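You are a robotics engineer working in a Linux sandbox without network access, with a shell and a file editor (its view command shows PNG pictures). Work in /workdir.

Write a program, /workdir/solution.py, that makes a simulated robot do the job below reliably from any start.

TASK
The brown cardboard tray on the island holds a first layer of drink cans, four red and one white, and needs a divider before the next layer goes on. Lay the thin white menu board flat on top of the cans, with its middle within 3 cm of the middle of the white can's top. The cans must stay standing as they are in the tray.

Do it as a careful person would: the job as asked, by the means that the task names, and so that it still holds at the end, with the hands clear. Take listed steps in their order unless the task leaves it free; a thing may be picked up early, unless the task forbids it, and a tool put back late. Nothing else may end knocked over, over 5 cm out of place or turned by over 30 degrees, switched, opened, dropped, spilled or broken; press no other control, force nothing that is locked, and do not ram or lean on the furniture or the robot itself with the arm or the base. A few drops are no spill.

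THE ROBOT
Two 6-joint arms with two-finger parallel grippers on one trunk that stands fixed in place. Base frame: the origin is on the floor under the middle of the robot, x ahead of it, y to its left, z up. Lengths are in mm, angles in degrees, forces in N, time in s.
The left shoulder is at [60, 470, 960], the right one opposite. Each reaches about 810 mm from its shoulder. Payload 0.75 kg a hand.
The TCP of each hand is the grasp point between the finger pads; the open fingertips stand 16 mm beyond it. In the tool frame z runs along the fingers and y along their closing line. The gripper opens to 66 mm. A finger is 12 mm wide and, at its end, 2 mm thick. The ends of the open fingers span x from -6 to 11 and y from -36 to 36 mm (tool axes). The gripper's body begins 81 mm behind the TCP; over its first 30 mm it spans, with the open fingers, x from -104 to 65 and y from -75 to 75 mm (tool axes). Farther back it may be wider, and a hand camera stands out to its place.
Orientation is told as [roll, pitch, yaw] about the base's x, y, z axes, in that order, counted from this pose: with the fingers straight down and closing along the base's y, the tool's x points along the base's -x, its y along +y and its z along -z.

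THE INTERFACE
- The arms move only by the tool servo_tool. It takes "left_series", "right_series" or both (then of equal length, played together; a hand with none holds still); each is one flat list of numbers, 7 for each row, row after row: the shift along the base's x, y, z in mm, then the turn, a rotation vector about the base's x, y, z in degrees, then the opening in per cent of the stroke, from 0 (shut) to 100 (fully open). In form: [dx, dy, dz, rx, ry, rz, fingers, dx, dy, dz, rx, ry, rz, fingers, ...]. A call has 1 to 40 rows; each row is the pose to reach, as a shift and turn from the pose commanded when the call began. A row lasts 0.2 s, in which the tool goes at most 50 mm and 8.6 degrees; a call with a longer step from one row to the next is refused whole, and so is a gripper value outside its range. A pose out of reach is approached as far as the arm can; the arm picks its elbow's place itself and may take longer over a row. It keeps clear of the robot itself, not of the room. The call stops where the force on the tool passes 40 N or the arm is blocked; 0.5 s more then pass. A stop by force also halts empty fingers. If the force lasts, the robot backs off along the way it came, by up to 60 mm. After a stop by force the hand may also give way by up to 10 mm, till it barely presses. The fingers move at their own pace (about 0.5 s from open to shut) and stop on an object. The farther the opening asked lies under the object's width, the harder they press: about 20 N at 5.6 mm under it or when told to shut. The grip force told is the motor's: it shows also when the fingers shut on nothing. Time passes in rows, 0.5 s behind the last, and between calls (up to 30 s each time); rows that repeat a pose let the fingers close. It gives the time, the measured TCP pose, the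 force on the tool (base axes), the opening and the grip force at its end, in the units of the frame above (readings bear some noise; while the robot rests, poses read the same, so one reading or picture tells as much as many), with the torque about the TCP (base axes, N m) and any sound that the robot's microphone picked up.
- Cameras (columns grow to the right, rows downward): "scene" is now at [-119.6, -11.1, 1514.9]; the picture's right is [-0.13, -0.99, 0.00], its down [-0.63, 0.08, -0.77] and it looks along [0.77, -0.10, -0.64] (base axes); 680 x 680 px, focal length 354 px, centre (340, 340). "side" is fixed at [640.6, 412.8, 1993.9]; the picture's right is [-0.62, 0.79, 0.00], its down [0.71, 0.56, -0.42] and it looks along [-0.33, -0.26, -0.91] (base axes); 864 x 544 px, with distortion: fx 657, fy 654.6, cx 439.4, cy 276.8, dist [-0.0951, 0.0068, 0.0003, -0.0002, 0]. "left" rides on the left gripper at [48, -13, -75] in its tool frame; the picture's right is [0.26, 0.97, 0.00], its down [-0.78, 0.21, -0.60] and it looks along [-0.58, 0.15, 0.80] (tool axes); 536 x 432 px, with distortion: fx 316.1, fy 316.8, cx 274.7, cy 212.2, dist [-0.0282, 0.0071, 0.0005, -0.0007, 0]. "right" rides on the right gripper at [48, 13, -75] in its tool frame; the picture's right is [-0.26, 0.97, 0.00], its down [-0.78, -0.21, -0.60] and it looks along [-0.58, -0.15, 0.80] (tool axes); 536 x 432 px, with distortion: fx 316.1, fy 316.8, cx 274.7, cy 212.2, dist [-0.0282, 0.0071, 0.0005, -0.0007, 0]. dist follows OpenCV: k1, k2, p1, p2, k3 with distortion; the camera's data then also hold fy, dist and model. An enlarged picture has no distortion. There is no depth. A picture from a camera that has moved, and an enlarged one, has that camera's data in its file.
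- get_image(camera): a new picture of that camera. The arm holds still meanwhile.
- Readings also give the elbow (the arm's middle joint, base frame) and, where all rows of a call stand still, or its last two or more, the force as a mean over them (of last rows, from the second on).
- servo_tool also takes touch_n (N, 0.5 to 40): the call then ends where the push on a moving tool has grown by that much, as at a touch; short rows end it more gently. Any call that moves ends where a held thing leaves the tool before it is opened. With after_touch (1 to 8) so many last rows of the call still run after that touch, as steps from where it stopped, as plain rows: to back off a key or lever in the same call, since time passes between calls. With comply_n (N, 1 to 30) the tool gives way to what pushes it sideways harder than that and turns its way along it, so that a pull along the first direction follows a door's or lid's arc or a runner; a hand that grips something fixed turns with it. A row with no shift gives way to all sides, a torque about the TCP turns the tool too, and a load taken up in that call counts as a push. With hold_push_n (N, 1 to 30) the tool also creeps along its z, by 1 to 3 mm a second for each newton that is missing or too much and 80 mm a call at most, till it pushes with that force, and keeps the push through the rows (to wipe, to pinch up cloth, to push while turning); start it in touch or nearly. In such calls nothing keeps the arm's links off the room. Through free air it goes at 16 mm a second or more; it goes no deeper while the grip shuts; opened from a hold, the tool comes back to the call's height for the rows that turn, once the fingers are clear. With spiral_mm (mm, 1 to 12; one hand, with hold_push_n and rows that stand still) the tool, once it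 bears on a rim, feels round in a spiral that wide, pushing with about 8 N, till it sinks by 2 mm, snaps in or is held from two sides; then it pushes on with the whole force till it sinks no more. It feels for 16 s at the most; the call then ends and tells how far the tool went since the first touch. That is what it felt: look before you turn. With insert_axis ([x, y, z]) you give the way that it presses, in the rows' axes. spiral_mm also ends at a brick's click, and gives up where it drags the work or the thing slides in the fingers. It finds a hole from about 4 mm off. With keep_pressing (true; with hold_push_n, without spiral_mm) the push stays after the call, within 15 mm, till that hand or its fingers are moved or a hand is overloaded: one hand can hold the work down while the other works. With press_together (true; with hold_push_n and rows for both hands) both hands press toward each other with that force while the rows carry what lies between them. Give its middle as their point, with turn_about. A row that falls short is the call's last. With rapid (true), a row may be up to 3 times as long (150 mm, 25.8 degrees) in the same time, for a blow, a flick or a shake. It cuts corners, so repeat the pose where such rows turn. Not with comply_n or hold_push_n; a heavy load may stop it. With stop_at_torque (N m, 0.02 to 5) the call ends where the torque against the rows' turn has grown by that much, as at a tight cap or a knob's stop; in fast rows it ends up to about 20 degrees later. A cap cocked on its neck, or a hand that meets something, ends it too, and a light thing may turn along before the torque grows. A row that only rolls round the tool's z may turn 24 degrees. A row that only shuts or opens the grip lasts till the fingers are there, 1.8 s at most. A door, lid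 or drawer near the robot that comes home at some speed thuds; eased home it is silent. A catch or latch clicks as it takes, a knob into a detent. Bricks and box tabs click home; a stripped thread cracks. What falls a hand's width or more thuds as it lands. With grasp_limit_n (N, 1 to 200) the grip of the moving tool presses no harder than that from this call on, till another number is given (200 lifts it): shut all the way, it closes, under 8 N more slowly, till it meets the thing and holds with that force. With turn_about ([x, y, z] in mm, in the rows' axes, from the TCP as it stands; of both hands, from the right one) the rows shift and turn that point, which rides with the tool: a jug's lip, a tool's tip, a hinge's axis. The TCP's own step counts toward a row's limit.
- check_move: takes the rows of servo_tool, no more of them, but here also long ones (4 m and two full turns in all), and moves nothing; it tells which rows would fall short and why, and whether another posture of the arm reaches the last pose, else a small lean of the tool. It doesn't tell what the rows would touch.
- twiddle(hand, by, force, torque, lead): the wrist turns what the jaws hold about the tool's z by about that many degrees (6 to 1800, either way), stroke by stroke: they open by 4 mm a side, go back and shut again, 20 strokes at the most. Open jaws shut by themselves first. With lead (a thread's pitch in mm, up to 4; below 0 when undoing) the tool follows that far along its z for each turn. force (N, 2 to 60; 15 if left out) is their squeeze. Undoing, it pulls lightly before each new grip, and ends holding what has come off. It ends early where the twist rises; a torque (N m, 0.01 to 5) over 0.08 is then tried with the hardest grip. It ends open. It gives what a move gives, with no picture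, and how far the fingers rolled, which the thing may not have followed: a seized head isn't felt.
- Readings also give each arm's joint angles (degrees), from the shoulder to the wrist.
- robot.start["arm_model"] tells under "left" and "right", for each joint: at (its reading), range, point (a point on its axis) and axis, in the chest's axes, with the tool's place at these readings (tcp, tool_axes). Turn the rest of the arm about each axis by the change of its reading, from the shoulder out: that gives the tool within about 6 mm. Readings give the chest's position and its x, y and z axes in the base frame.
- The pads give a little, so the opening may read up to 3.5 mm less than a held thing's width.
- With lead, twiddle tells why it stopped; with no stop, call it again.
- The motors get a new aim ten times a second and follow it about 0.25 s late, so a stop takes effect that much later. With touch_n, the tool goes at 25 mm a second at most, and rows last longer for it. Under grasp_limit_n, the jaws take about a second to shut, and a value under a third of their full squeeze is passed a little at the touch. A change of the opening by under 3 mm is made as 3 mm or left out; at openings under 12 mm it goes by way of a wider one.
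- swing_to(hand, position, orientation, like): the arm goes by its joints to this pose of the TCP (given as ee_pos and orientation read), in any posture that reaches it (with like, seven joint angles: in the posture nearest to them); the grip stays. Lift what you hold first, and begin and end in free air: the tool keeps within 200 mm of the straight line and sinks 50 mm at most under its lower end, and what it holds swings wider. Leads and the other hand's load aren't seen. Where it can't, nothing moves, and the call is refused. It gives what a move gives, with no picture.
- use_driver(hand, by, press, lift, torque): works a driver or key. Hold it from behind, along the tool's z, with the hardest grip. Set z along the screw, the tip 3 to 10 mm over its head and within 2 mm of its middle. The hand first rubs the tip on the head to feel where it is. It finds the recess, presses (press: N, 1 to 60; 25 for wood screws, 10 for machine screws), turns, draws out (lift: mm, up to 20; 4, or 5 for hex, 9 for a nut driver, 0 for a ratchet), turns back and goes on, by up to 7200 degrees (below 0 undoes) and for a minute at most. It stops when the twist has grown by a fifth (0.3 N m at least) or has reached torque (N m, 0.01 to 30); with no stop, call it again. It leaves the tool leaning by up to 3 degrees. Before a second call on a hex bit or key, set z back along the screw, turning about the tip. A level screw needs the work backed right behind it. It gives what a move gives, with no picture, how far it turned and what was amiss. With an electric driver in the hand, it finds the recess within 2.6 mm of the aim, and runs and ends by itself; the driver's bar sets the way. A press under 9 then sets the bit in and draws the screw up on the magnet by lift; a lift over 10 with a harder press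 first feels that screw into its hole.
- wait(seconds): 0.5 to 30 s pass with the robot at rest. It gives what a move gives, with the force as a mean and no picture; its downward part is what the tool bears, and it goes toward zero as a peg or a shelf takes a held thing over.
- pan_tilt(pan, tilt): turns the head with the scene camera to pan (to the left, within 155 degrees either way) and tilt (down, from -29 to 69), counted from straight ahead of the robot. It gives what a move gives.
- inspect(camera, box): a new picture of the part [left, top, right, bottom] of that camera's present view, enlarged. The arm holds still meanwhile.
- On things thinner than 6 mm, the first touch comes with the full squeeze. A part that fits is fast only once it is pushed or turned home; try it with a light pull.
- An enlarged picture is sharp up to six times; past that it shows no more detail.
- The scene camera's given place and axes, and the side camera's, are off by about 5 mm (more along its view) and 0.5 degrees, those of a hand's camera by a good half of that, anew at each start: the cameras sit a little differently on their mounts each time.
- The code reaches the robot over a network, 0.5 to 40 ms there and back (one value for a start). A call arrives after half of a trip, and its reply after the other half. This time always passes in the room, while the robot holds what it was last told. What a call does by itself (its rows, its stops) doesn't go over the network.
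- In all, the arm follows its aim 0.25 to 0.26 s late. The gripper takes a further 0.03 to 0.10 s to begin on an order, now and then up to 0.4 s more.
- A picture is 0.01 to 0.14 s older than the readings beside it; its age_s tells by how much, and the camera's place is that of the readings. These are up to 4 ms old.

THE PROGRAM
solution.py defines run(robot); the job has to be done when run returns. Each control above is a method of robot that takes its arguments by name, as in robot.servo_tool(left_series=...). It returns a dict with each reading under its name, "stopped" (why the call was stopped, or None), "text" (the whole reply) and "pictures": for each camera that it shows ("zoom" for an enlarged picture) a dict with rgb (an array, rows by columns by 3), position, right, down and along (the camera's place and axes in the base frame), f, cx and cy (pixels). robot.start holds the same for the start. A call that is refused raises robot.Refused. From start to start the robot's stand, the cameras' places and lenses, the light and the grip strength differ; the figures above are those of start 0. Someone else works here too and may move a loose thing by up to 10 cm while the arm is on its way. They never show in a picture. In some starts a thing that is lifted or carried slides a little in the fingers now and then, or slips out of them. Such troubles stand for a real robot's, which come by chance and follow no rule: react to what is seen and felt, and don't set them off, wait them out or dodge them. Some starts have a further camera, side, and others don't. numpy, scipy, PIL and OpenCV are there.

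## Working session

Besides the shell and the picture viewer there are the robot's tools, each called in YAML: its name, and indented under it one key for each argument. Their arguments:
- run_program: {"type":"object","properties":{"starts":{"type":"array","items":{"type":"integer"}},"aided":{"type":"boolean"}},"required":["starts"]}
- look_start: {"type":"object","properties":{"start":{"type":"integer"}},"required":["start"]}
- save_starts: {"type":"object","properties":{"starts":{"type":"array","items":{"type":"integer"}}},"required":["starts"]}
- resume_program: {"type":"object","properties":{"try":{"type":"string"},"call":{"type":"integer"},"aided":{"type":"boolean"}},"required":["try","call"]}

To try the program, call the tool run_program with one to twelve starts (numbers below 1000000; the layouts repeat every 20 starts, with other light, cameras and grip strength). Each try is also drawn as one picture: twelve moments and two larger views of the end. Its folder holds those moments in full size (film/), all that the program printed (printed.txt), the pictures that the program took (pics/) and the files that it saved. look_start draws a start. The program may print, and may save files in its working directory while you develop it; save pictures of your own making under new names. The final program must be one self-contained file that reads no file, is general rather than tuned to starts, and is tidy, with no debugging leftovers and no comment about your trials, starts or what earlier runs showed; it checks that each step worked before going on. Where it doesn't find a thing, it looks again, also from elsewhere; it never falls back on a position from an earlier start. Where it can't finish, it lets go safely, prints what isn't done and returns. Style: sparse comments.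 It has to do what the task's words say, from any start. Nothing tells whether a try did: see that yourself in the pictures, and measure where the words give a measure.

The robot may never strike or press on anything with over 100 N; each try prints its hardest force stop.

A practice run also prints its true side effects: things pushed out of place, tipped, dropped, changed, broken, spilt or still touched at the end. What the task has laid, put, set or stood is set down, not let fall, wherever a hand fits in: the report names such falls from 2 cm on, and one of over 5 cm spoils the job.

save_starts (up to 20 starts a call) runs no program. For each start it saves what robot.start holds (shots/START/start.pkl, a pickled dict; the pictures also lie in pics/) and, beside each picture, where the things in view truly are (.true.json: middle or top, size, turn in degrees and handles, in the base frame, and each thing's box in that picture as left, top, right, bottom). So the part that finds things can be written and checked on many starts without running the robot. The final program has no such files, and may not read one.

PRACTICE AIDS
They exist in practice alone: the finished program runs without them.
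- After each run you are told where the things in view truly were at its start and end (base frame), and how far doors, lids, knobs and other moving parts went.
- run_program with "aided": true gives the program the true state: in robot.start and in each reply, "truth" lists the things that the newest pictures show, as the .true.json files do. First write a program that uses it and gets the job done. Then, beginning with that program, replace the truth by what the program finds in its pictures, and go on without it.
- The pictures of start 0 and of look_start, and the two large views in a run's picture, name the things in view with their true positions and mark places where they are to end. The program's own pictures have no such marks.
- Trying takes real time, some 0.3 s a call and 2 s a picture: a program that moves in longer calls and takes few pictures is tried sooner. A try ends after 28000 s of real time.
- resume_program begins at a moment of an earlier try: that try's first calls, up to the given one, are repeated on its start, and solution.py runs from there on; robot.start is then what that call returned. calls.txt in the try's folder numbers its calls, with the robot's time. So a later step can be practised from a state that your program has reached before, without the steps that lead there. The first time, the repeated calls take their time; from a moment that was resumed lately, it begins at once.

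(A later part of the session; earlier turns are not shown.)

View /workdir/pics/m0.png

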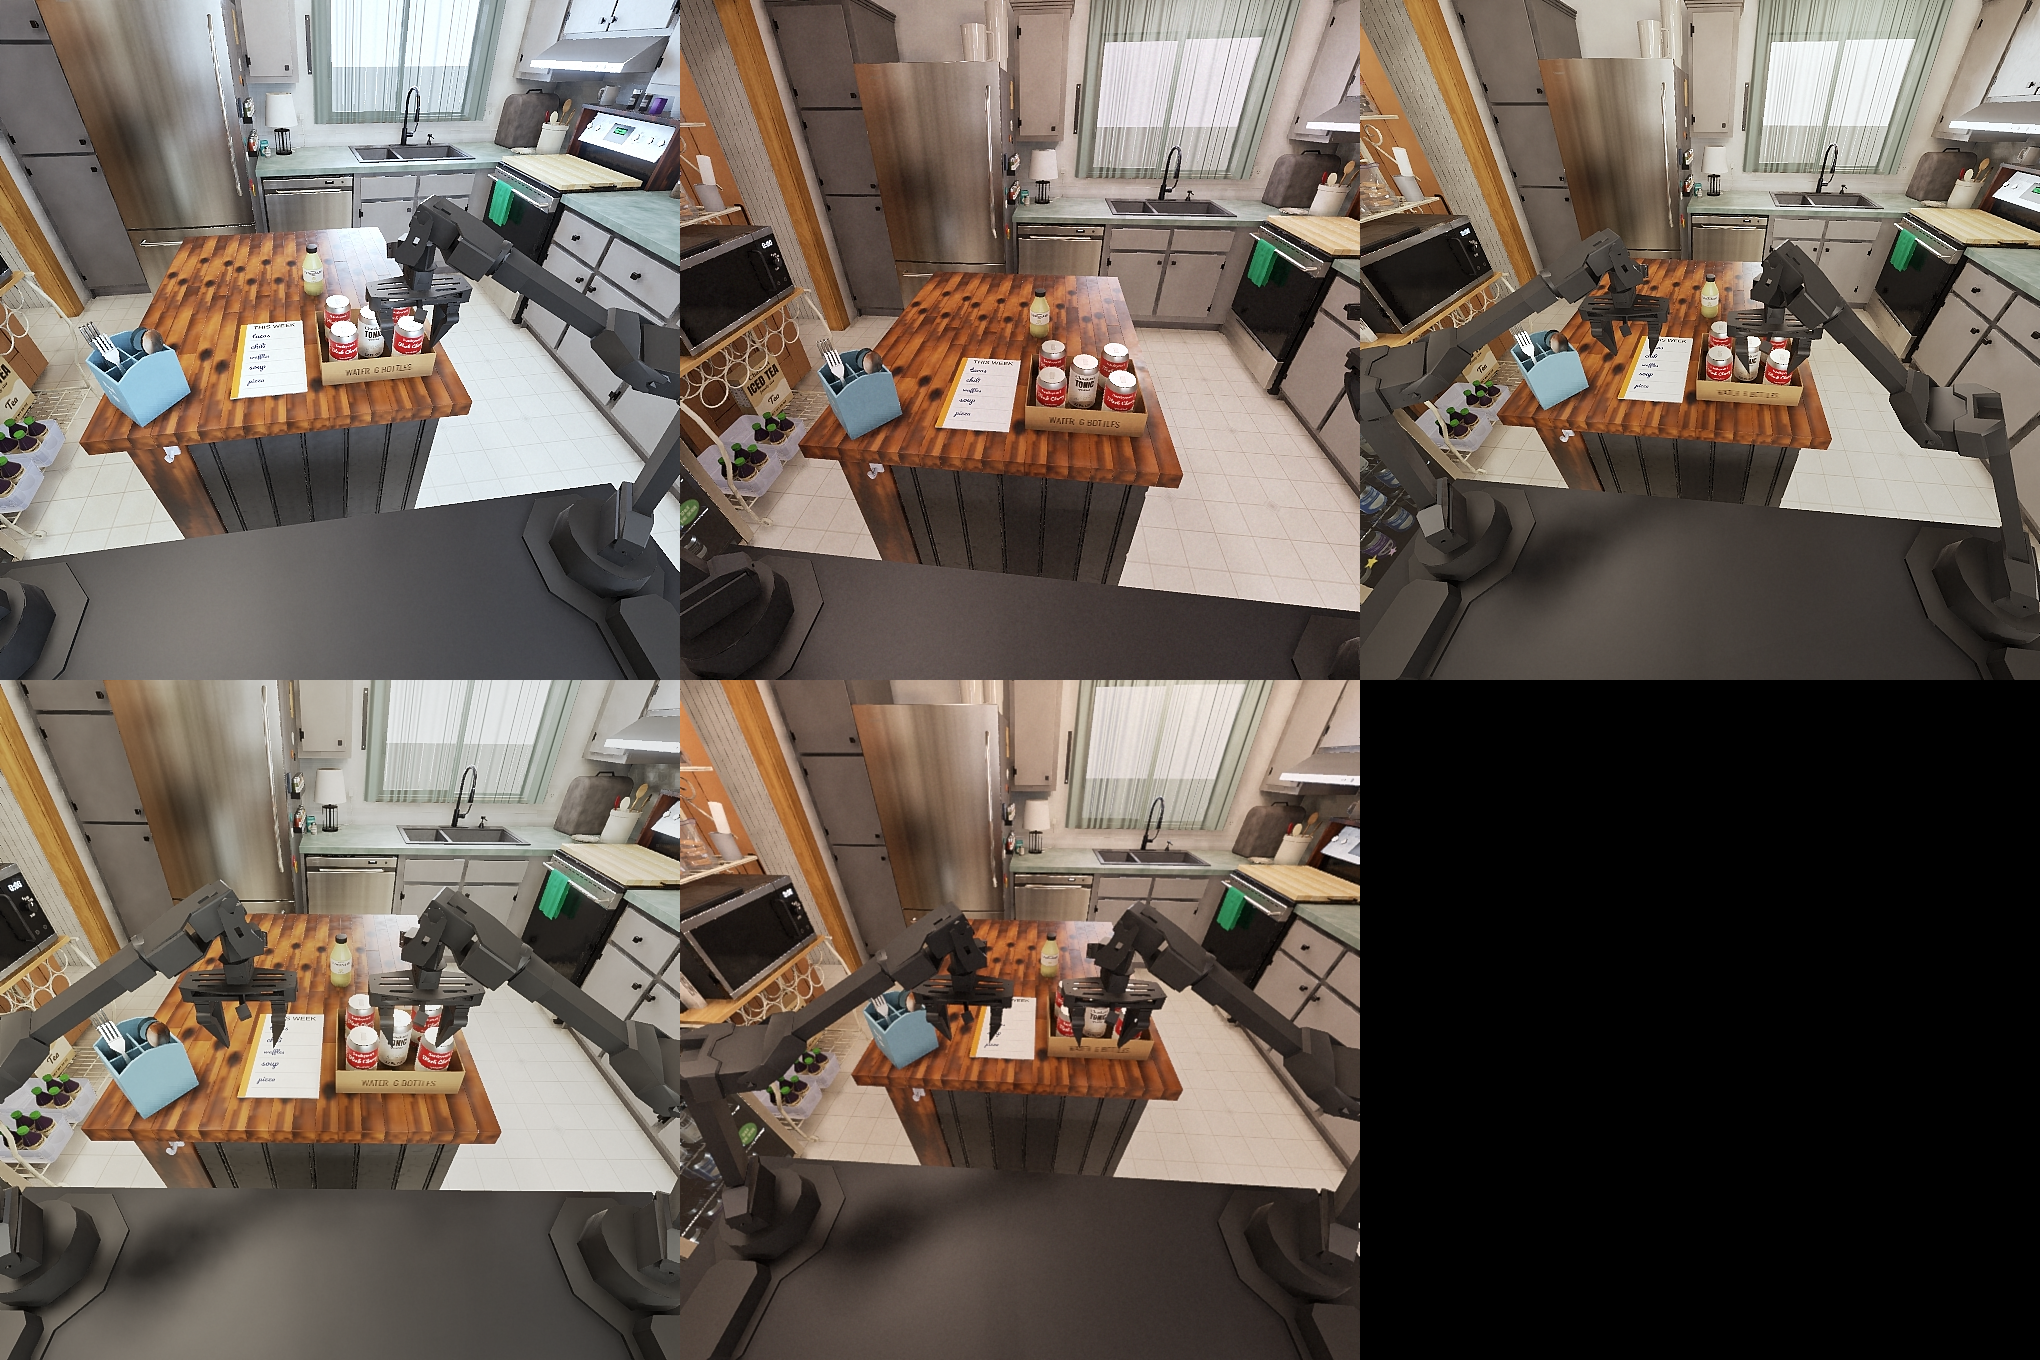

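View /workdir/pics/m1.png

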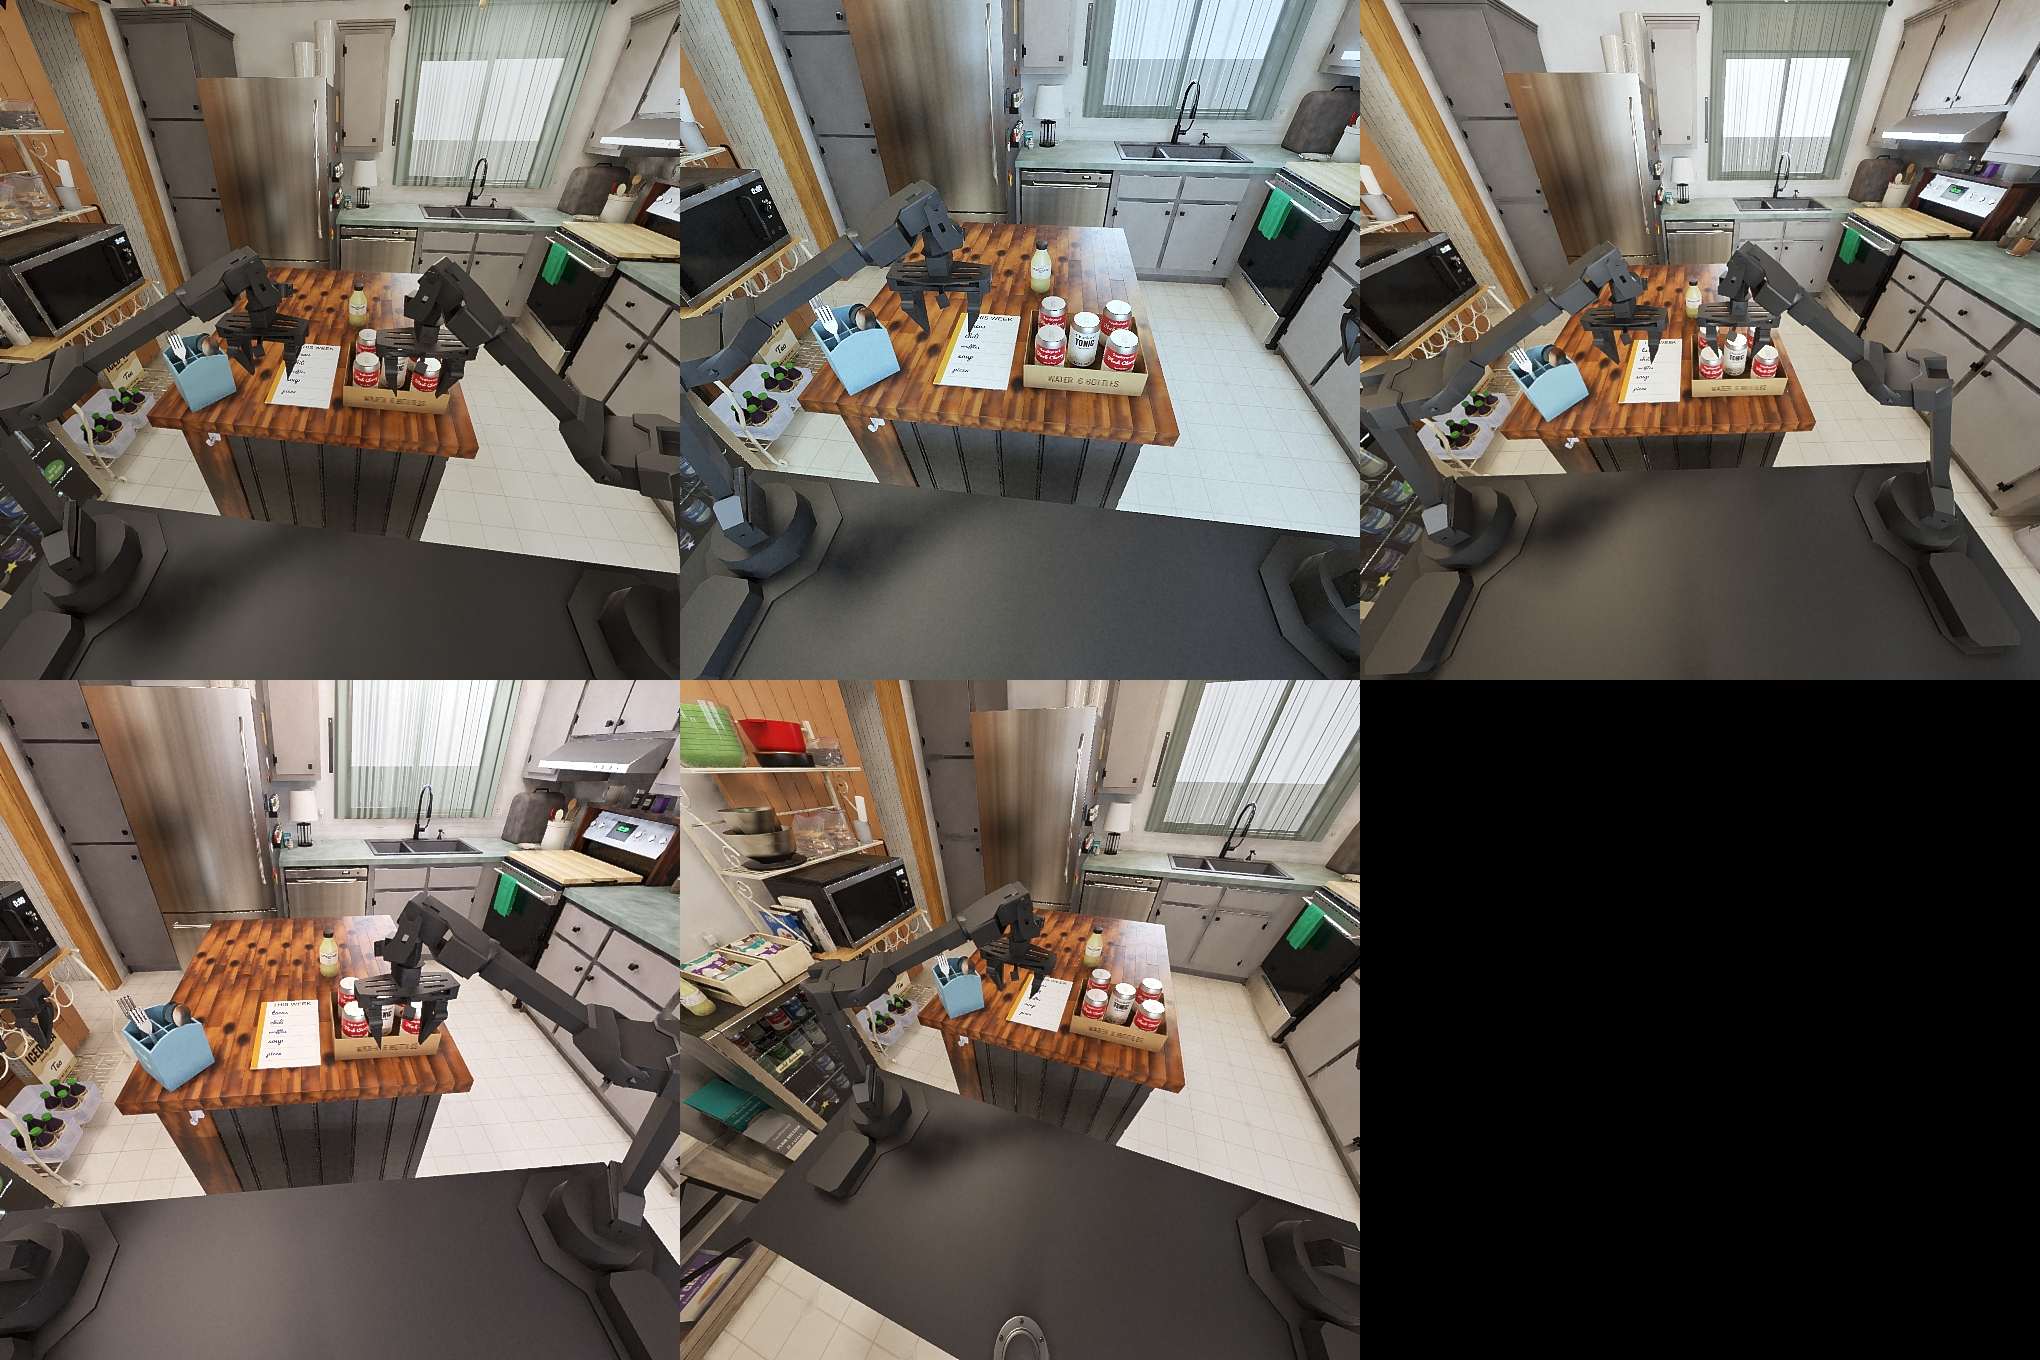

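View /workdir/pics/m2.png

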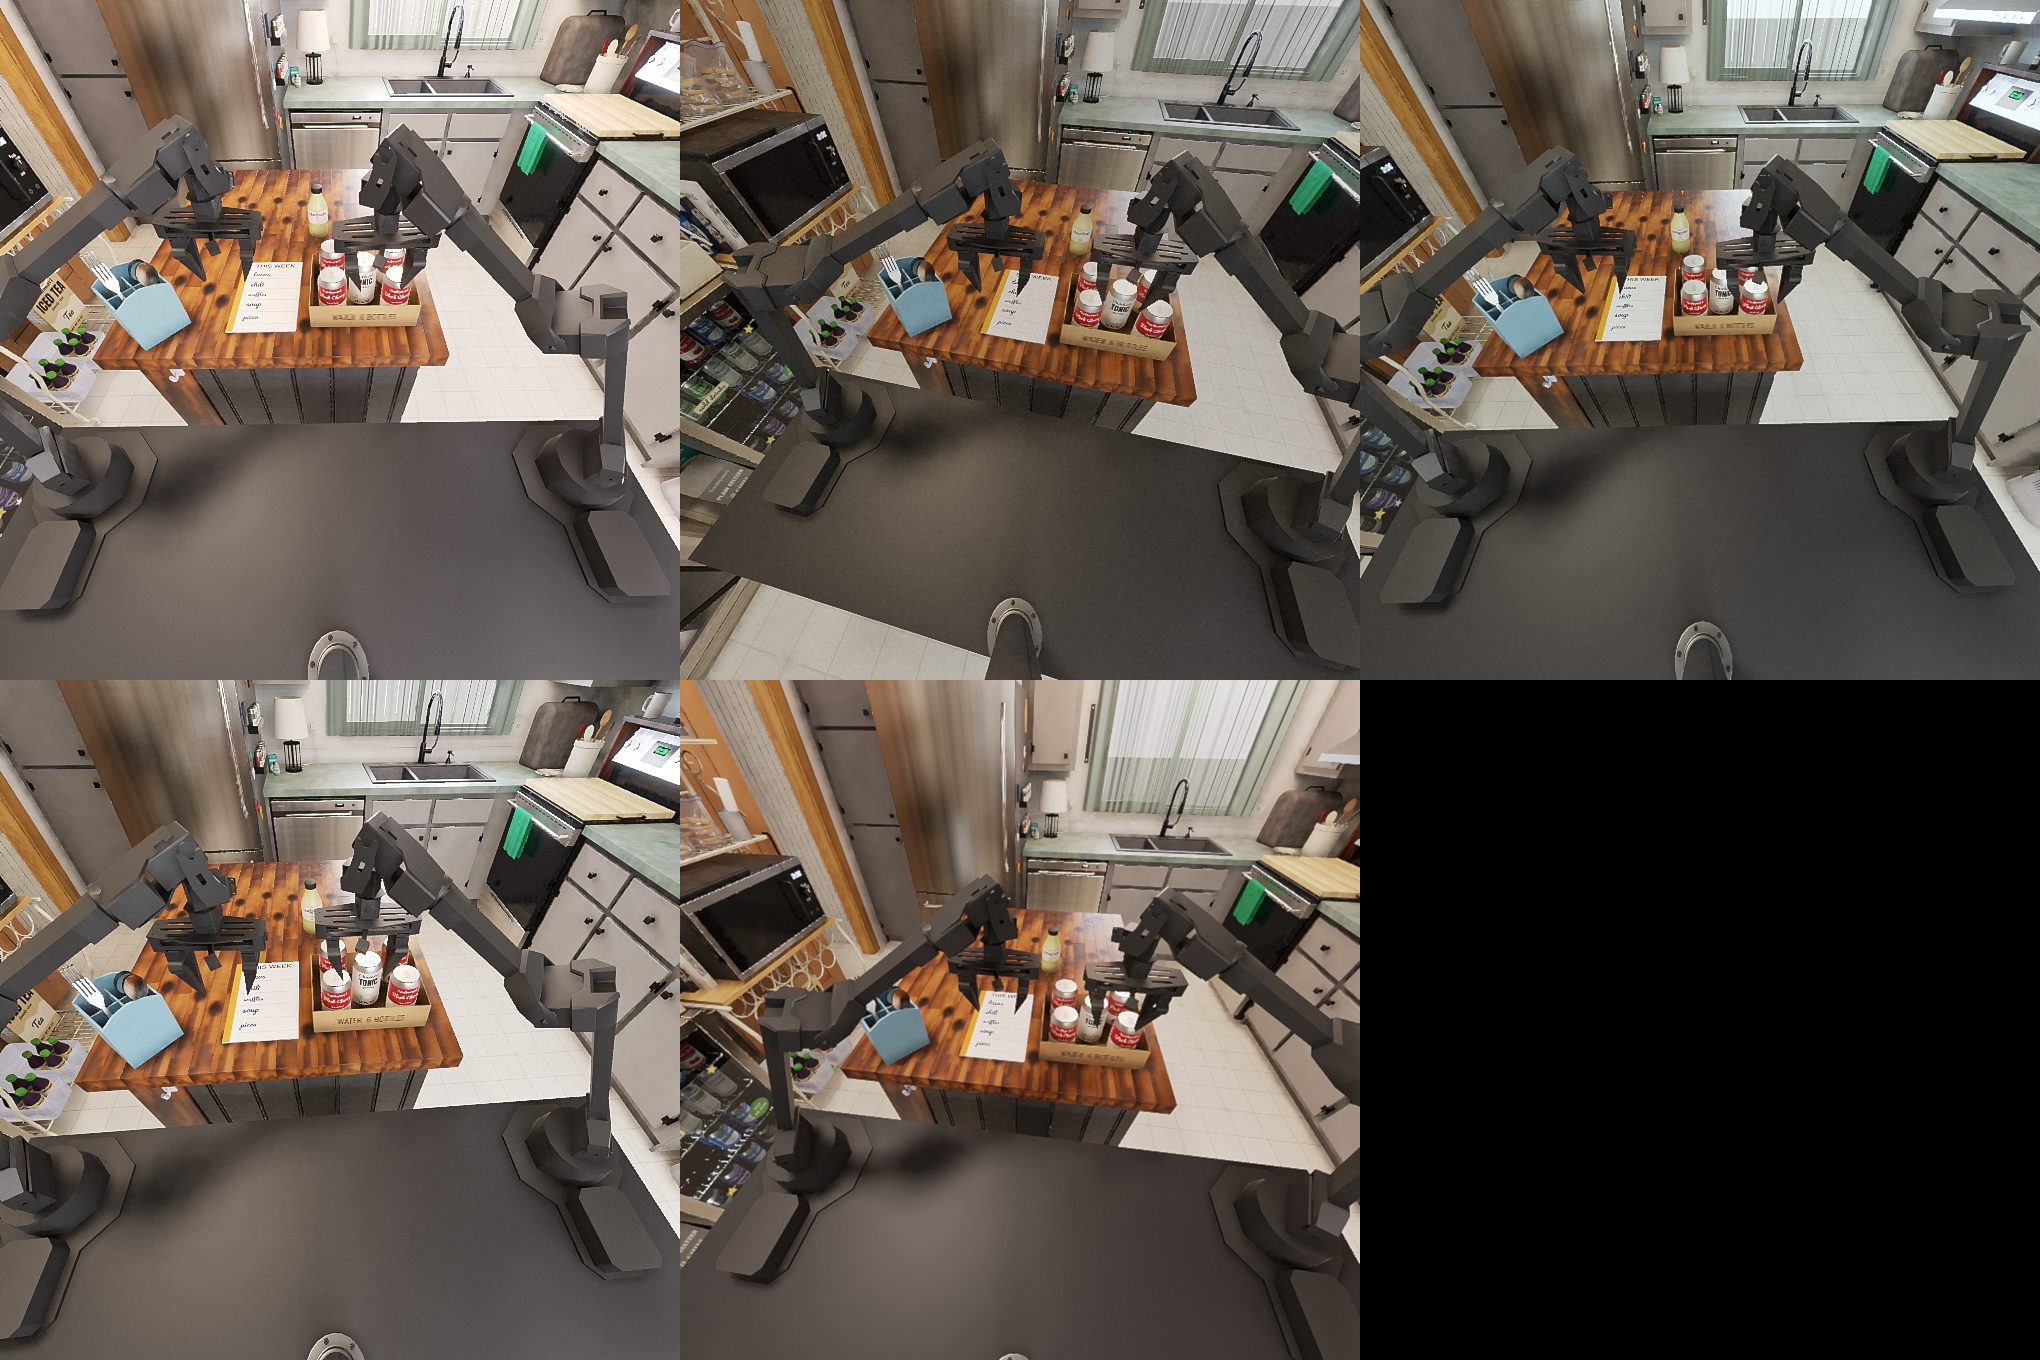

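View /workdir/pics/m3.png

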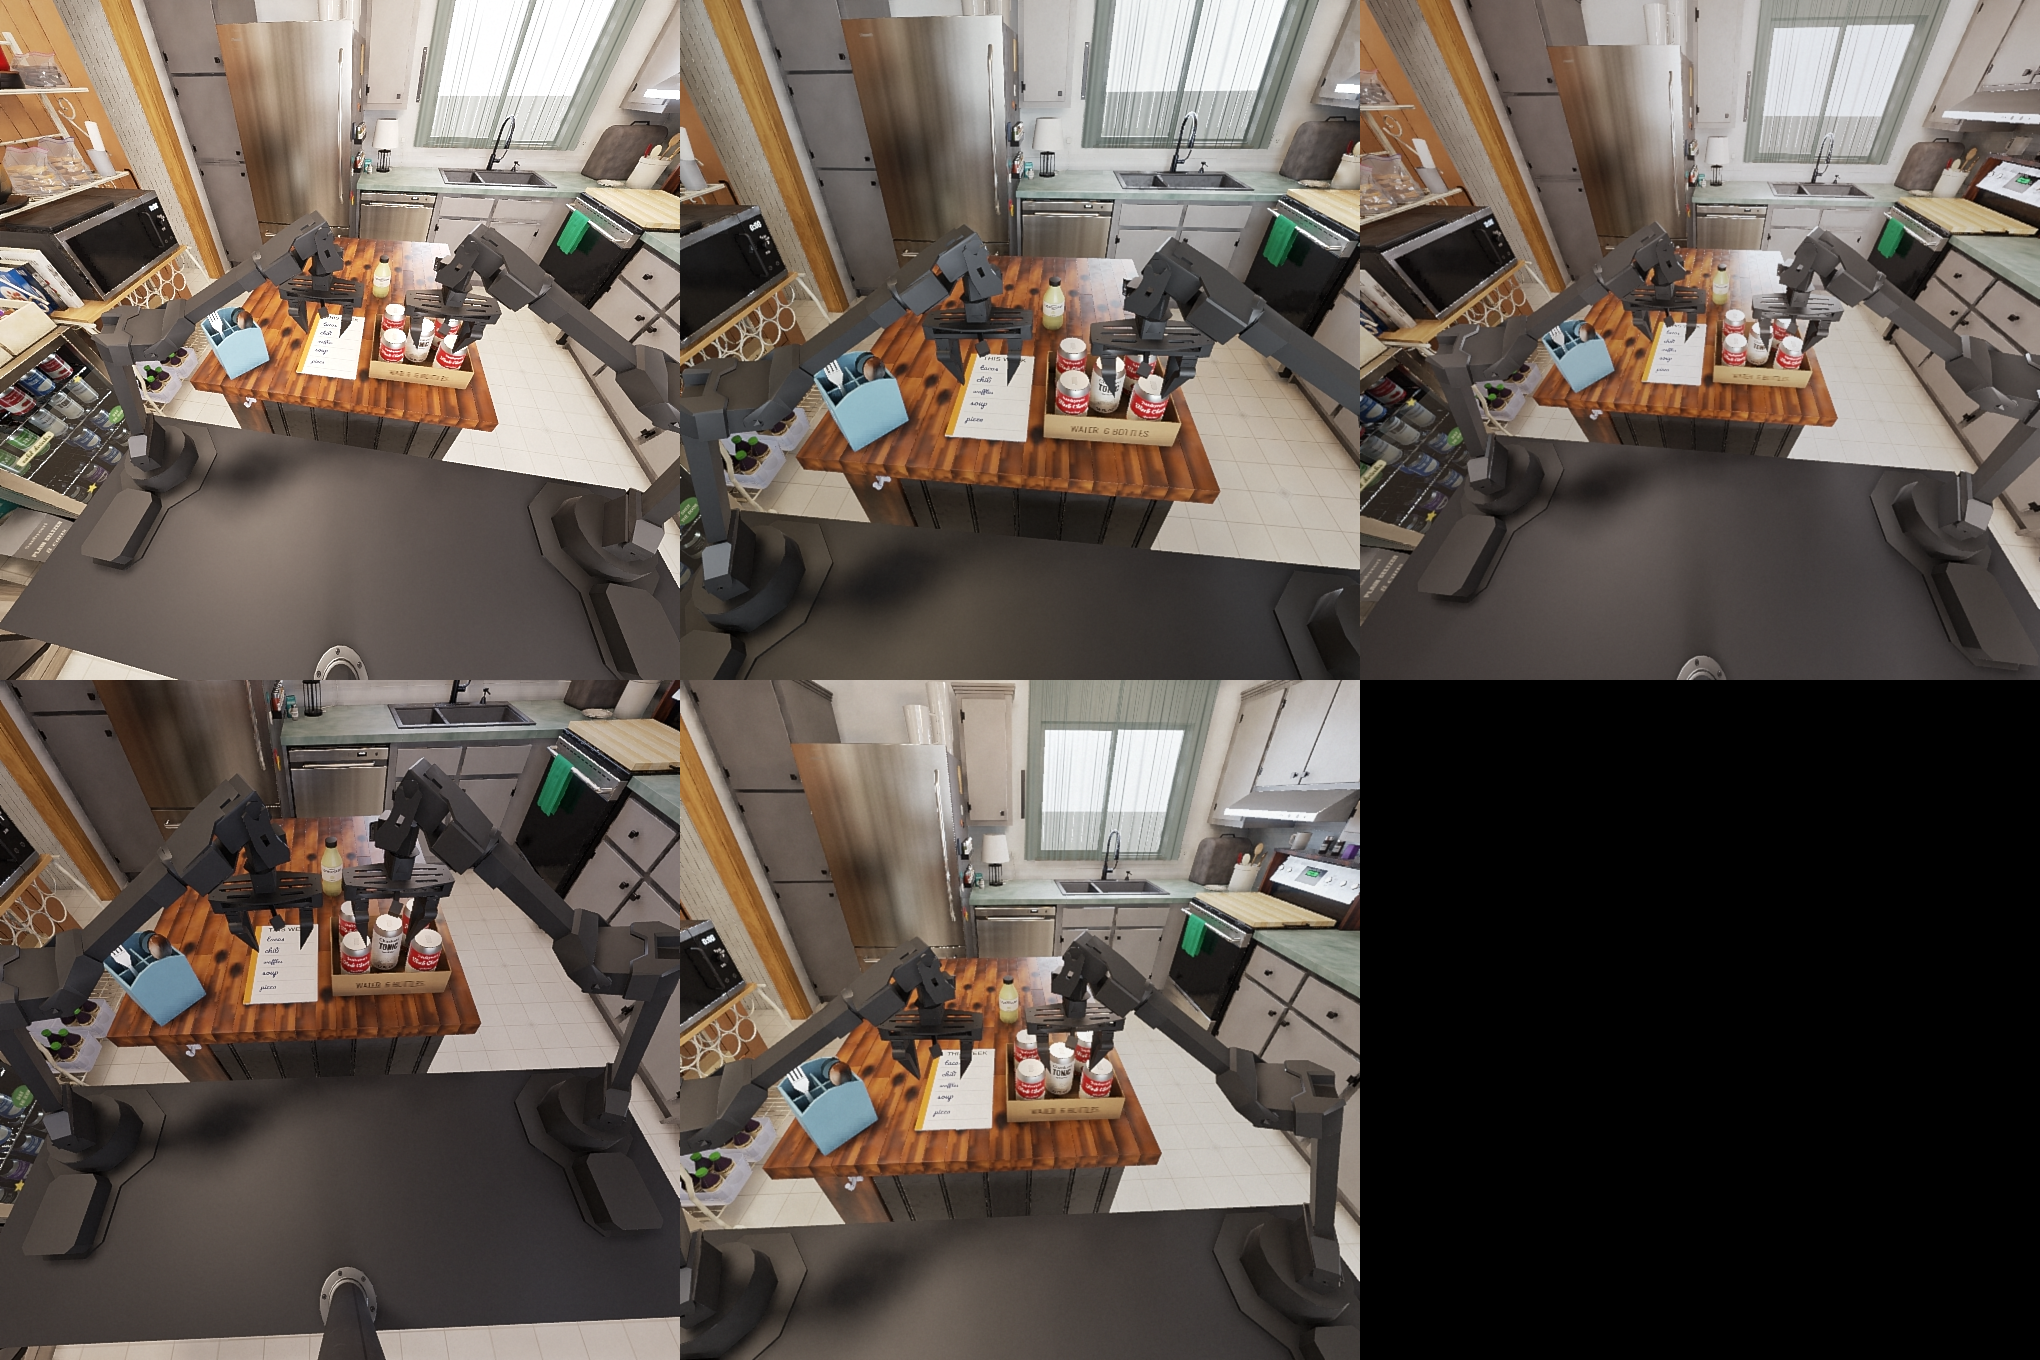

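```bash
cd /workdir; cat > geo.py <<'E'
import numpy as np, cv2, pickle
def load(i): return pickle.load(open(f'shots/{i}/start.pkl','rb'))
def ray(p,u,v):
    K=np.array([[p['f'],0,p['cx']],[0,p.get('fy',p['f']),p['cy']],[0,0,1.]])
    d=np.array(p.get('dist',np.zeros(5)),float)
    x,y=cv2.undistortPoints(np.array([[[u,v]]],float),K,d)[0,0]
    return x*np.array(p['right'])+y*np.array(p['down'])+np.array(p['along'])
def onz(p,u,v,z):
    r=ray(p,u,v);o=np.array(p['position']);return o+r*(z-o[2])/r[2]
def tri(obs):
    A=np.zeros((3,3));b=np.zeros(3)
    for p,u,v in obs:
        r=ray(p,u,v);r/=np.linalg.norm(r);M=np.eye(3)-np.outer(r,r);A+=M;b+=M@np.array(p['position'])
    return np.linalg.solve(A,b)
E
python3 -c "
from geo import *
np.set_printoptions(precision=1,suppress=True)
s=load(0);sc=s['pictures']['scene'];sd=s['pictures']['side']
print(onz(sc,81,441,920),onz(sc,471,401,920),onz(sc,183,237,920),onz(sc,380,228,920))
print(onz(sd,222,184,920))
print('platform corner',tri([(sc,611,484),(sd,236,120)]))
for z in (800,830,860,880): print(z,onz(sc,611,484,z),onz(sc,0,562,z),onz(sd,672,433,z),onz(sd,400,243,z),onz(sd,339,0,z))
print(onz(sc,313,290,920))
from PIL import Image
W=Image.new('RGB',(864*2,544*2))
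for j,i in enumerate((1,3,6,13)):
    W.paste(Image.open(f'shots/{i}/pics/000_side.png').resize((864,544)),(864*(j%2),544*(j//2)))
W.save('pics/a.png')
for i in range(20):
    s=load(i);print(i,{k:(p['rgb'].shape,p['f'],p.get('model'),p['position']) for k,p in s['pictures'].items() if k in('side','left')})
"
```

```text
[352.1 442.  920. ] [ 353.  -360.4  920. ] [1338.6  452.1  920. ] [1329.1 -369.3  920. ]
[ 351.9 -355.7  920. ]
platform corner [ 175.5 -571.8  819.2]
800 [ 190.9 -632.2  800. ] [194.4 567.5 800. ] [188.5 599.9 800. ] [192.6 -42.7 800. ] [-255.2 -619.   800. ]
830 [ 177.9 -606.1  830. ] [181.2 543.3 830. ] [199.8 595.2 830. ] [203.8 -31.2 830. ] [-232.7 -593.1  830. ]
860 [ 164.9 -580.1  860. ] [168. 519. 860.] [211.2 590.5 860. ] [215.1 -19.8 860. ] [-210.2 -567.1  860. ]
880 [ 156.2 -562.7  880. ] [159.2 502.8 880. ] [218.8 587.4 880. ] [222.6 -12.1 880. ] [-195.2 -549.8  880. ]
[858.4 -48.7 920. ]
0 {'left': ((432, 536, 3), 316.1, 'radial', array([ 226.1,  624.1, 1225.9])), 'side': ((544, 864, 3), 657.0, 'radial', array([ 640.6,  412.8, 1993.9]))}
1 {'left': ((432, 536, 3), 316.1, 'radial', array([ 190.4,  659.2, 1223.4])), 'side': ((544, 864, 3), 587.8, 'radial', array([ 698.5,  117. , 2150.6]))}
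2 {'left': ((432, 536, 3), 316.1, 'radial', array([ 260.1,  164.3, 1231.5])), 'side': ((544, 864, 3), 687.9, 'radial', array([ 556.2,  293.6, 1820.7]))}
3 {'left': ((432, 536, 3), 316.1, 'radial', array([ 213.3,  114.6, 1230.9])), 'side': ((544, 864, 3), 675.5, 'radial', array([ 489.3,  135.2, 1833.4]))}
4 {'left': ((432, 536, 3), 316.1, 'radial', array([ 218.1,  100.6, 1230.6])), 'side': ((544, 864, 3), 644.5, 'radial', array([ 546.5,  -19. , 1840.3]))}
5 {'left': ((432, 536, 3), 316.1, 'radial', array([ 254. ,  174.6, 1231.3])), 'side': ((544, 864, 3), 686.1, 'radial', array([ 599.9,  150.6, 1843.6]))}
6 {'left': ((432, 536, 3), 316.1, 'radial', array([ 262.1,  163.8, 1230.7])), 'side': ((544, 864, 3), 687.9, 'radial', array([ 340. ,  -68.8, 1969.4]))}
7 {'left': ((432, 536, 3), 316.1, 'radial', array([ 215.3,  106.1, 1230.9])), 'side': ((544, 864, 3), 673.9, 'radial', array([ 289.8,  147.1, 1830.7]))}
8 {'left': ((432, 536, 3), 316.1, 'radial', array([ 251.7,  456.4, 1233.2])), 'side': ((544, 864, 3), 687.9, 'radial', array([ 661.8,  158.4, 1918.9]))}
9 {'left': ((432, 536, 3), 316.1, 'radial', array([ 253.2,  174.9, 1231.2])), 'side': ((544, 864, 3), 687.9, 'radial', array([ 657.5, -214.3, 1951.9]))}
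10 {'left': ((432, 536, 3), 316.1, 'radial', array([ 257.7,  169.4, 1230.5])), 'side': ((544, 864, 3), 687.9, 'radial', array([ 347.2,  157.3, 1850.4]))}
11 {'left': ((432, 536, 3), 316.1, 'radial', array([ 208.8,  122.7, 1231.2])), 'side': ((544, 864, 3), 687.9, 'radial', array([ 563.9,   39.1, 1827. ]))}
12 {'left': ((432, 536, 3), 316.1, 'radial', array([ 260. ,  162. , 1231.5])), 'side': ((544, 864, 3), 687.9, 'radial', array([ 557.6,  176.8, 1841.9]))}
13 {'left': ((432, 536, 3), 316.1, 'radial', array([ 210.3,  121.9, 1230.8])), 'side': ((544, 864, 3), 687.9, 'radial', array([ 367.6,  -86.3, 1837.4]))}
14 {'left': ((432, 536, 3), 316.1, 'radial', array([ 225.7,   80.5, 1230.3])), 'side': ((544, 864, 3), 645.2, 'radial', array([ 514.3,  189.5, 1819.6]))}
15 {'left': ((432, 536, 3), 316.1, 'radial', array([ 219.2,   98.3, 1230.5])), 'side': ((544, 864, 3), 687.9, 'radial', array([ 529.9,  382.8, 2129.5]))}
16 {'left': ((432, 536, 3), 316.1, 'radial', array([ 222.7,   88.1, 1230.4])), 'side': ((544, 864, 3), 655.9, 'radial', array([ 541.1,  212.8, 1808.8]))}
17 {'left': ((432, 536, 3), 316.1, 'radial', array([ 219. ,   96.9, 1231.3])), 'side': ((544, 864, 3), 684.3, 'radial', array([ 505.9,  208.2, 1816.6]))}
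18 {'left': ((432, 536, 3), 316.1, 'radial', array([ 222.5,   88.7, 1230.3])), 'side': ((544, 864, 3), 665.1, 'radial', array([ 448.2,  303.4, 1792.7]))}
19 {'left': ((432, 536, 3), 316.1, 'radial', array([ 221.3,  100.4, 1230.6])), 'side': ((544, 864, 3), 644.3, 'radial', array([ 567.7,  258.9, 1788.8]))}
```

View /workdir/pics/a.png

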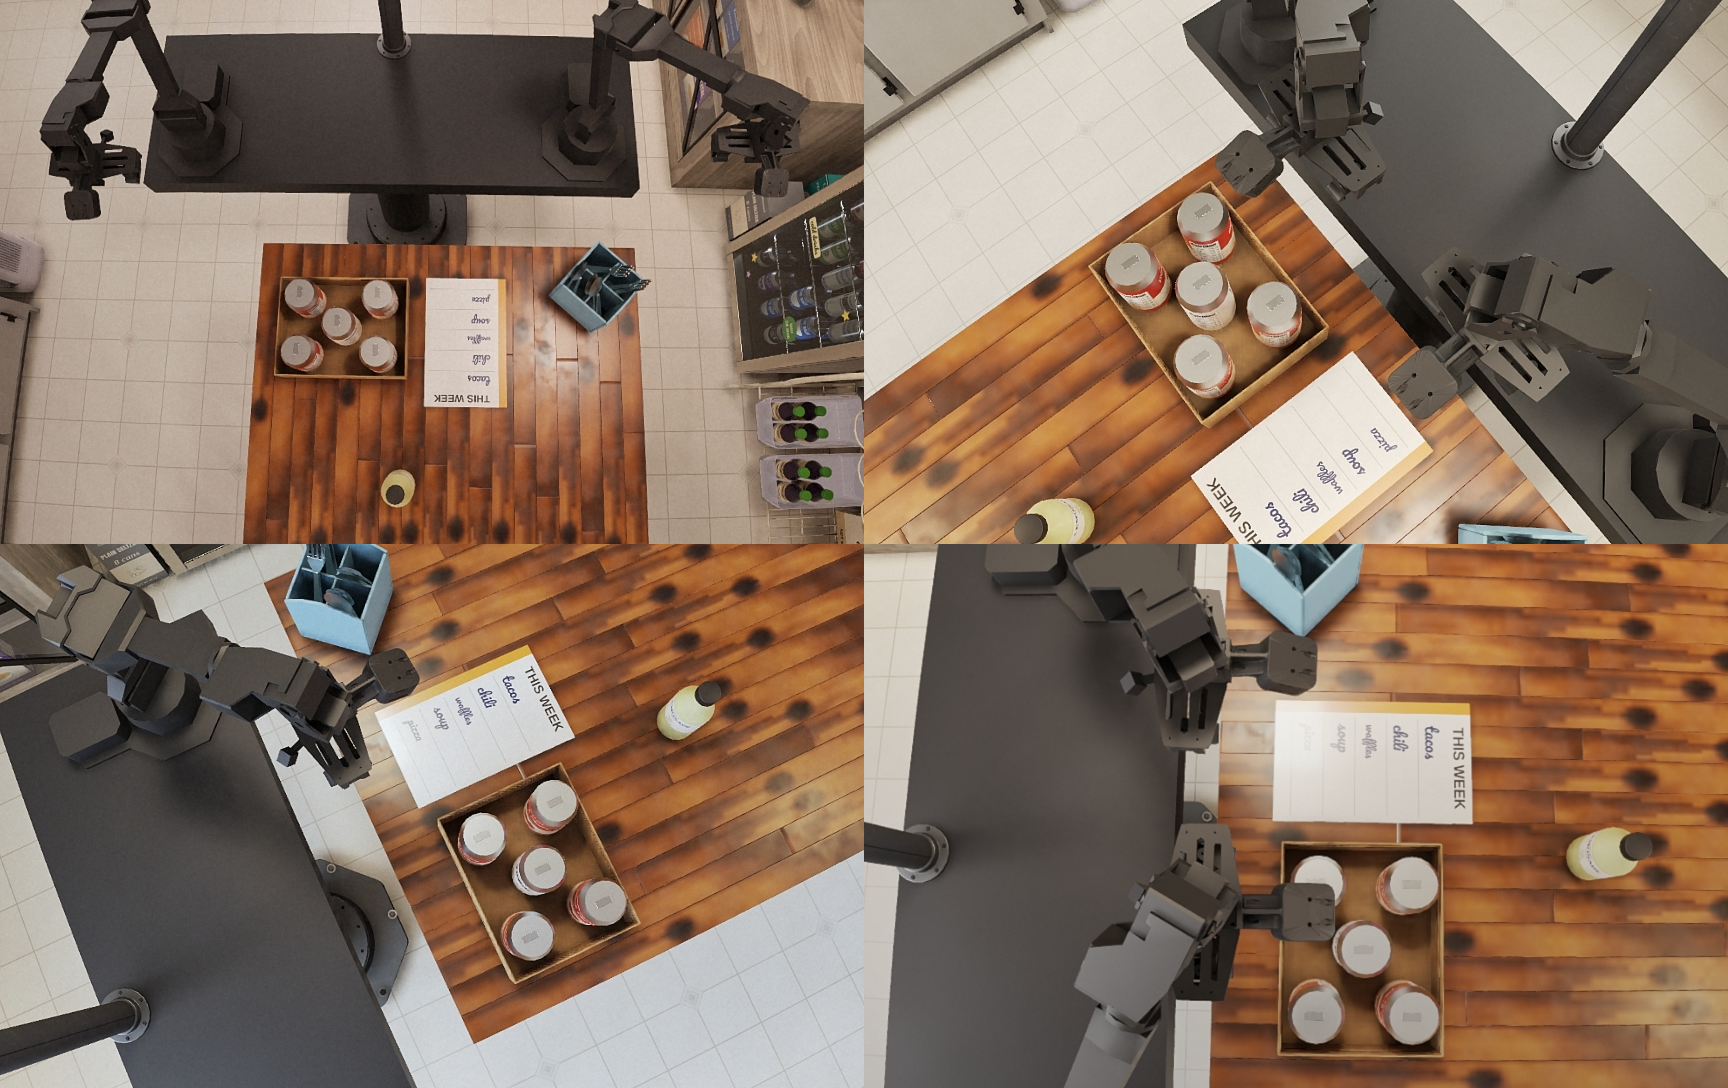

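```bash
cd /workdir; cat > kin.py <<'E'
import numpy as np
from scipy.spatial.transform import Rotation as Rot
from scipy.optimize import least_squares
R0=np.diag([-1.,1,-1])
class Arm:
    def __init__(s,start,h):
        m=start['arm_model'][h]
        s.idx=[i for i,(a,b) in enumerate(m['range']) if b>a]
        s.at=np.array(m['at'])[s.idx]; s.lo,s.hi=np.array(m['range'])[s.idx].T
        c=np.array(start['chest position'])
        s.pt=np.array(m['point'])[s.idx]+c; s.ax=np.array(m['axis'])[s.idx]
        s.ax/=np.linalg.norm(s.ax,axis=1)[:,None]
        s.tcp=np.array(m['tcp'])+c; s.R=Rot.from_matrix(np.array(m['tool_axes']).T).as_matrix()
    def fk(s,q):
        R=np.eye(3);t=np.zeros(3);P=[]
        Rs=Rot.from_rotvec(s.ax*np.radians(q-s.at)[:,None]).as_matrix()
        for p,Ri in zip(s.pt,Rs):
            P.append(R@p+t); t=t+R@(p-Ri@p); R=R@Ri
        return R@s.tcp+t,R@s.R,np.array(P)
    def ik(s,p,R,q0):
        def f(q):
            a,b,_=s.fk(q); return np.r_[a-p,200*Rot.from_matrix(b@R.T).as_rotvec()]
        r=least_squares(f,np.clip(q0,s.lo+1e-3,s.hi-1e-3),bounds=(s.lo,s.hi))
        return r.x,np.linalg.norm(r.fun)
def level(yaw,sgn):
    z=np.array([np.cos(np.radians(yaw)),np.sin(np.radians(yaw)),0]);y=np.array([0,0,sgn*1.]);return np.c_[np.cross(y,z),y,z]
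E
python3 -c "
from geo import *;from kin import *
np.set_printoptions(precision=0,suppress=True)
s=load(0)
for h in ('left','right'):
  A=Arm(s,h)
  for st in ((0,0),(0,100),(-50,100),(-100,50)):
    for name,p,yaw in (('grip',(310,80,922),0),('pre',(250,80,922),0),('grip-20',(310,110,922),-20),('grip+30',(310,20,922),30),('put0',(425,-170,1048),0),('put-30',(440,-112,1048),-30)):
      for sg in (1,-1):
        best=None
        for q4 in (-90,0,90):
          for q5 in (-60,60):
            q0=A.at.copy();q0[0]=70;q0[3]=q4;q0[4]=q5;q0[5]=0
            q,e=A.ik(np.array(p)+np.r_[st,0],level(yaw,sg),q0)
            if e<1 and (best is None or q[4]>best[4]): best=q
        print(h,st,name,sg,best)
"
```

```text
left (0, 0) grip 1 [ 83.  36. 110. -96.  86.  56.]
left (0, 0) grip -1 [ 83.  36. 110.  84. -86.  56.]
left (0, 0) pre 1 [ 91.  35. 111. -89.  91.  56.]
left (0, 0) pre -1 [ 91.  35. 111.  91. -91.  56.]
left (0, 0) grip-20 1 [  78.   27.  132. -120.   79.   71.]
left (0, 0) grip-20 -1 [  78.   27.  132. -120.   79. -109.]
left (0, 0) grip+30 1 [ 82.  60.  58. -79. 109.  29.]
left (0, 0) grip+30 -1 None
left (0, 0) put0 1 None
left (0, 0) put0 -1 None
left (0, 0) put-30 1 [  67.   41.   68. -114.   41.   30.]
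left (0, 0) put-30 -1 [  67.   41.   68. -114.   41. -150.]
left (0, 100) grip 1 [ 80.  26. 133. -99.  87.  69.]
left (0, 100) grip -1 [ 80.  26. 133.  81. -86.  69.]
left (0, 100) pre 1 [ 92.  26. 133. -88.  91.  70.]
left (0, 100) pre -1 [ 92.  26. 134.  92. -91.  70.]
left (0, 100) grip-20 1 [  72.   21.  152. -128.   85.   84.]
left (0, 100) grip-20 -1 [  72.   21.  152. -128.   85.  -96.]
left (0, 100) grip+30 1 [ 80.  43.  93. -75. 104.  48.]
left (0, 100) grip+30 -1 [  80.   43.   93.  105. -104.   48.]
left (0, 100) put0 1 [ 73.  51.  50. -93.  73.  11.]
left (0, 100) put0 -1 [ 73.  51.  50.  87. -73.  11.]
left (0, 100) put-30 1 [  62.   25.   97. -131.   44.   50.]
left (0, 100) put-30 -1 [  62.   25.   97. -131.   44. -130.]
left (-50, 100) grip 1 [ 90.  26. 133. -90.  90.  70.]
left (-50, 100) grip -1 [ 90.  26. 134.  90. -90.  70.]
left (-50, 100) pre 1 [102.  27. 132. -79.  94.  69.]
left (-50, 100) pre -1 [102.  27. 132. 101. -94.  69.]
left (-50, 100) grip-20 1 [  86.   20.  154. -113.   88.   84.]
left (-50, 100) grip-20 -1 [  86.   20.  154. -114.   88.  -96.]
left (-50, 100) grip+30 1 [ 87.  42.  95. -70. 108.  50.]
left (-50, 100) grip+30 -1 None
left (-50, 100) put0 1 [ 78.  47.  57. -93.  78.  14.]
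left (-50, 100) put0 -1 [ 78.  47.  57.  87. -78.  14.]
left (-50, 100) put-30 1 [  68.   22.  103. -126.   49.   48.]
left (-50, 100) put-30 -1 [  68.   21.  103. -126.   49. -132.]
left (-100, 50) grip 1 [ 98.  31. 122. -83.  94.  62.]
left (-100, 50) grip -1 [ 98.  31. 122.  97. -94.  63.]
left (-100, 50) pre 1 [108.  32. 118. -74.  99.  62.]
left (-100, 50) pre -1 [108.  32. 119. 106. -99.  62.]
left (-100, 50) grip-20 1 [  99.   23.  143. -101.   87.   76.]
left (-100, 50) grip-20 -1 [  99.   23.  143. -101.   87. -104.]
left (-100, 50) grip+30 1 [ 93.  49.  79. -68. 115.  44.]
left (-100, 50) grip+30 -1 None
left (-100, 50) put0 1 [ 84.  62.  27. -90.  84.  -0.]
left (-100, 50) put0 -1 [ 84.  62.  28.  90. -84.  -0.]
left (-100, 50) put-30 1 [  76.   27.   94. -116.   53.   40.]
left (-100, 50) put-30 -1 [  76.   27.   94. -116.   53. -140.]
right (0, 0) grip 1 [ 85.  59.  59.  88. -85.  28.]
right (0, 0) grip -1 [ 85.  59.  59. -92.  85.  28.]
right (0, 0) pre 1 [ 91.  58.  60.  90. -91.  29.]
right (0, 0) pre -1 [ 91.  59.  60. -89.  91.  29.]
right (0, 0) grip-20 1 None
right (0, 0) grip-20 -1 None
right (0, 0) grip+30 1 [  79.   36.  109. -126.   68. -118.]
right (0, 0) grip+30 -1 [  79.   36.  109. -125.   68.   62.]
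right (0, 0) put0 1 [ 61.  11. 120.  70. -69.  44.]
right (0, 0) put0 -1 [  61.   11.  120. -110.   69.   44.]
right (0, 0) put-30 1 [ 66.  37.  77.  92. -95.  23.]
right (0, 0) put-30 -1 [ 66.  37.  76. -88.  95.  23.]
right (0, 100) grip 1 None
right (0, 100) grip -1 None
right (0, 100) pre 1 None
right (0, 100) pre -1 None
right (0, 100) grip-20 1 None
right (0, 100) grip-20 -1 None
right (0, 100) grip+30 1 [  81.   49.   81. -117.   61. -133.]
right (0, 100) grip+30 -1 [  81.   49.   81. -117.   61.   47.]
right (0, 100) put0 1 [ 68.  25.  98.  78. -71.  34.]
right (0, 100) put0 -1 [  68.   25.   98. -102.   71.   34.]
right (0, 100) put-30 1 [  70.   64.   25.   90. -100.   -1.]
right (0, 100) put-30 -1 [ 70.  64.  25. -90. 100.  -2.]
right (-50, 100) grip 1 None
right (-50, 100) grip -1 None
right (-50, 100) pre 1 None
right (-50, 100) pre -1 None
right (-50, 100) grip-20 1 None
right (-50, 100) grip-20 -1 None
right (-50, 100) grip+30 1 [  87.   48.   82. -113.   65. -135.]
right (-50, 100) grip+30 -1 [  87.   48.   82. -113.   65.   45.]
right (-50, 100) put0 1 [ 74.  22. 102.  81. -77.  35.]
right (-50, 100) put0 -1 [ 74.  22. 102. -99.  77.  35.]
right (-50, 100) put-30 1 [  74.   56.   41.   92. -104.    6.]
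right (-50, 100) put-30 -1 [ 74.  56.  40. -88. 104.   6.]
right (-100, 50) grip 1 None
right (-100, 50) grip -1 None
right (-100, 50) pre 1 None
right (-100, 50) pre -1 None
right (-100, 50) grip-20 1 None
right (-100, 50) grip-20 -1 None
right (-100, 50) grip+30 1 [  93.   41.   97. -111.   72. -128.]
right (-100, 50) grip+30 -1 [  93.   41.   97. -111.   73.   52.]
right (-100, 50) put0 1 [ 79.  13. 117.  83. -82.  40.]
right (-100, 50) put0 -1 [ 79.  13. 117. -97.  82.  40.]
right (-100, 50) put-30 1 None
right (-100, 50) put-30 -1 [ 78.  40.  71. -84. 107.  21.]
```

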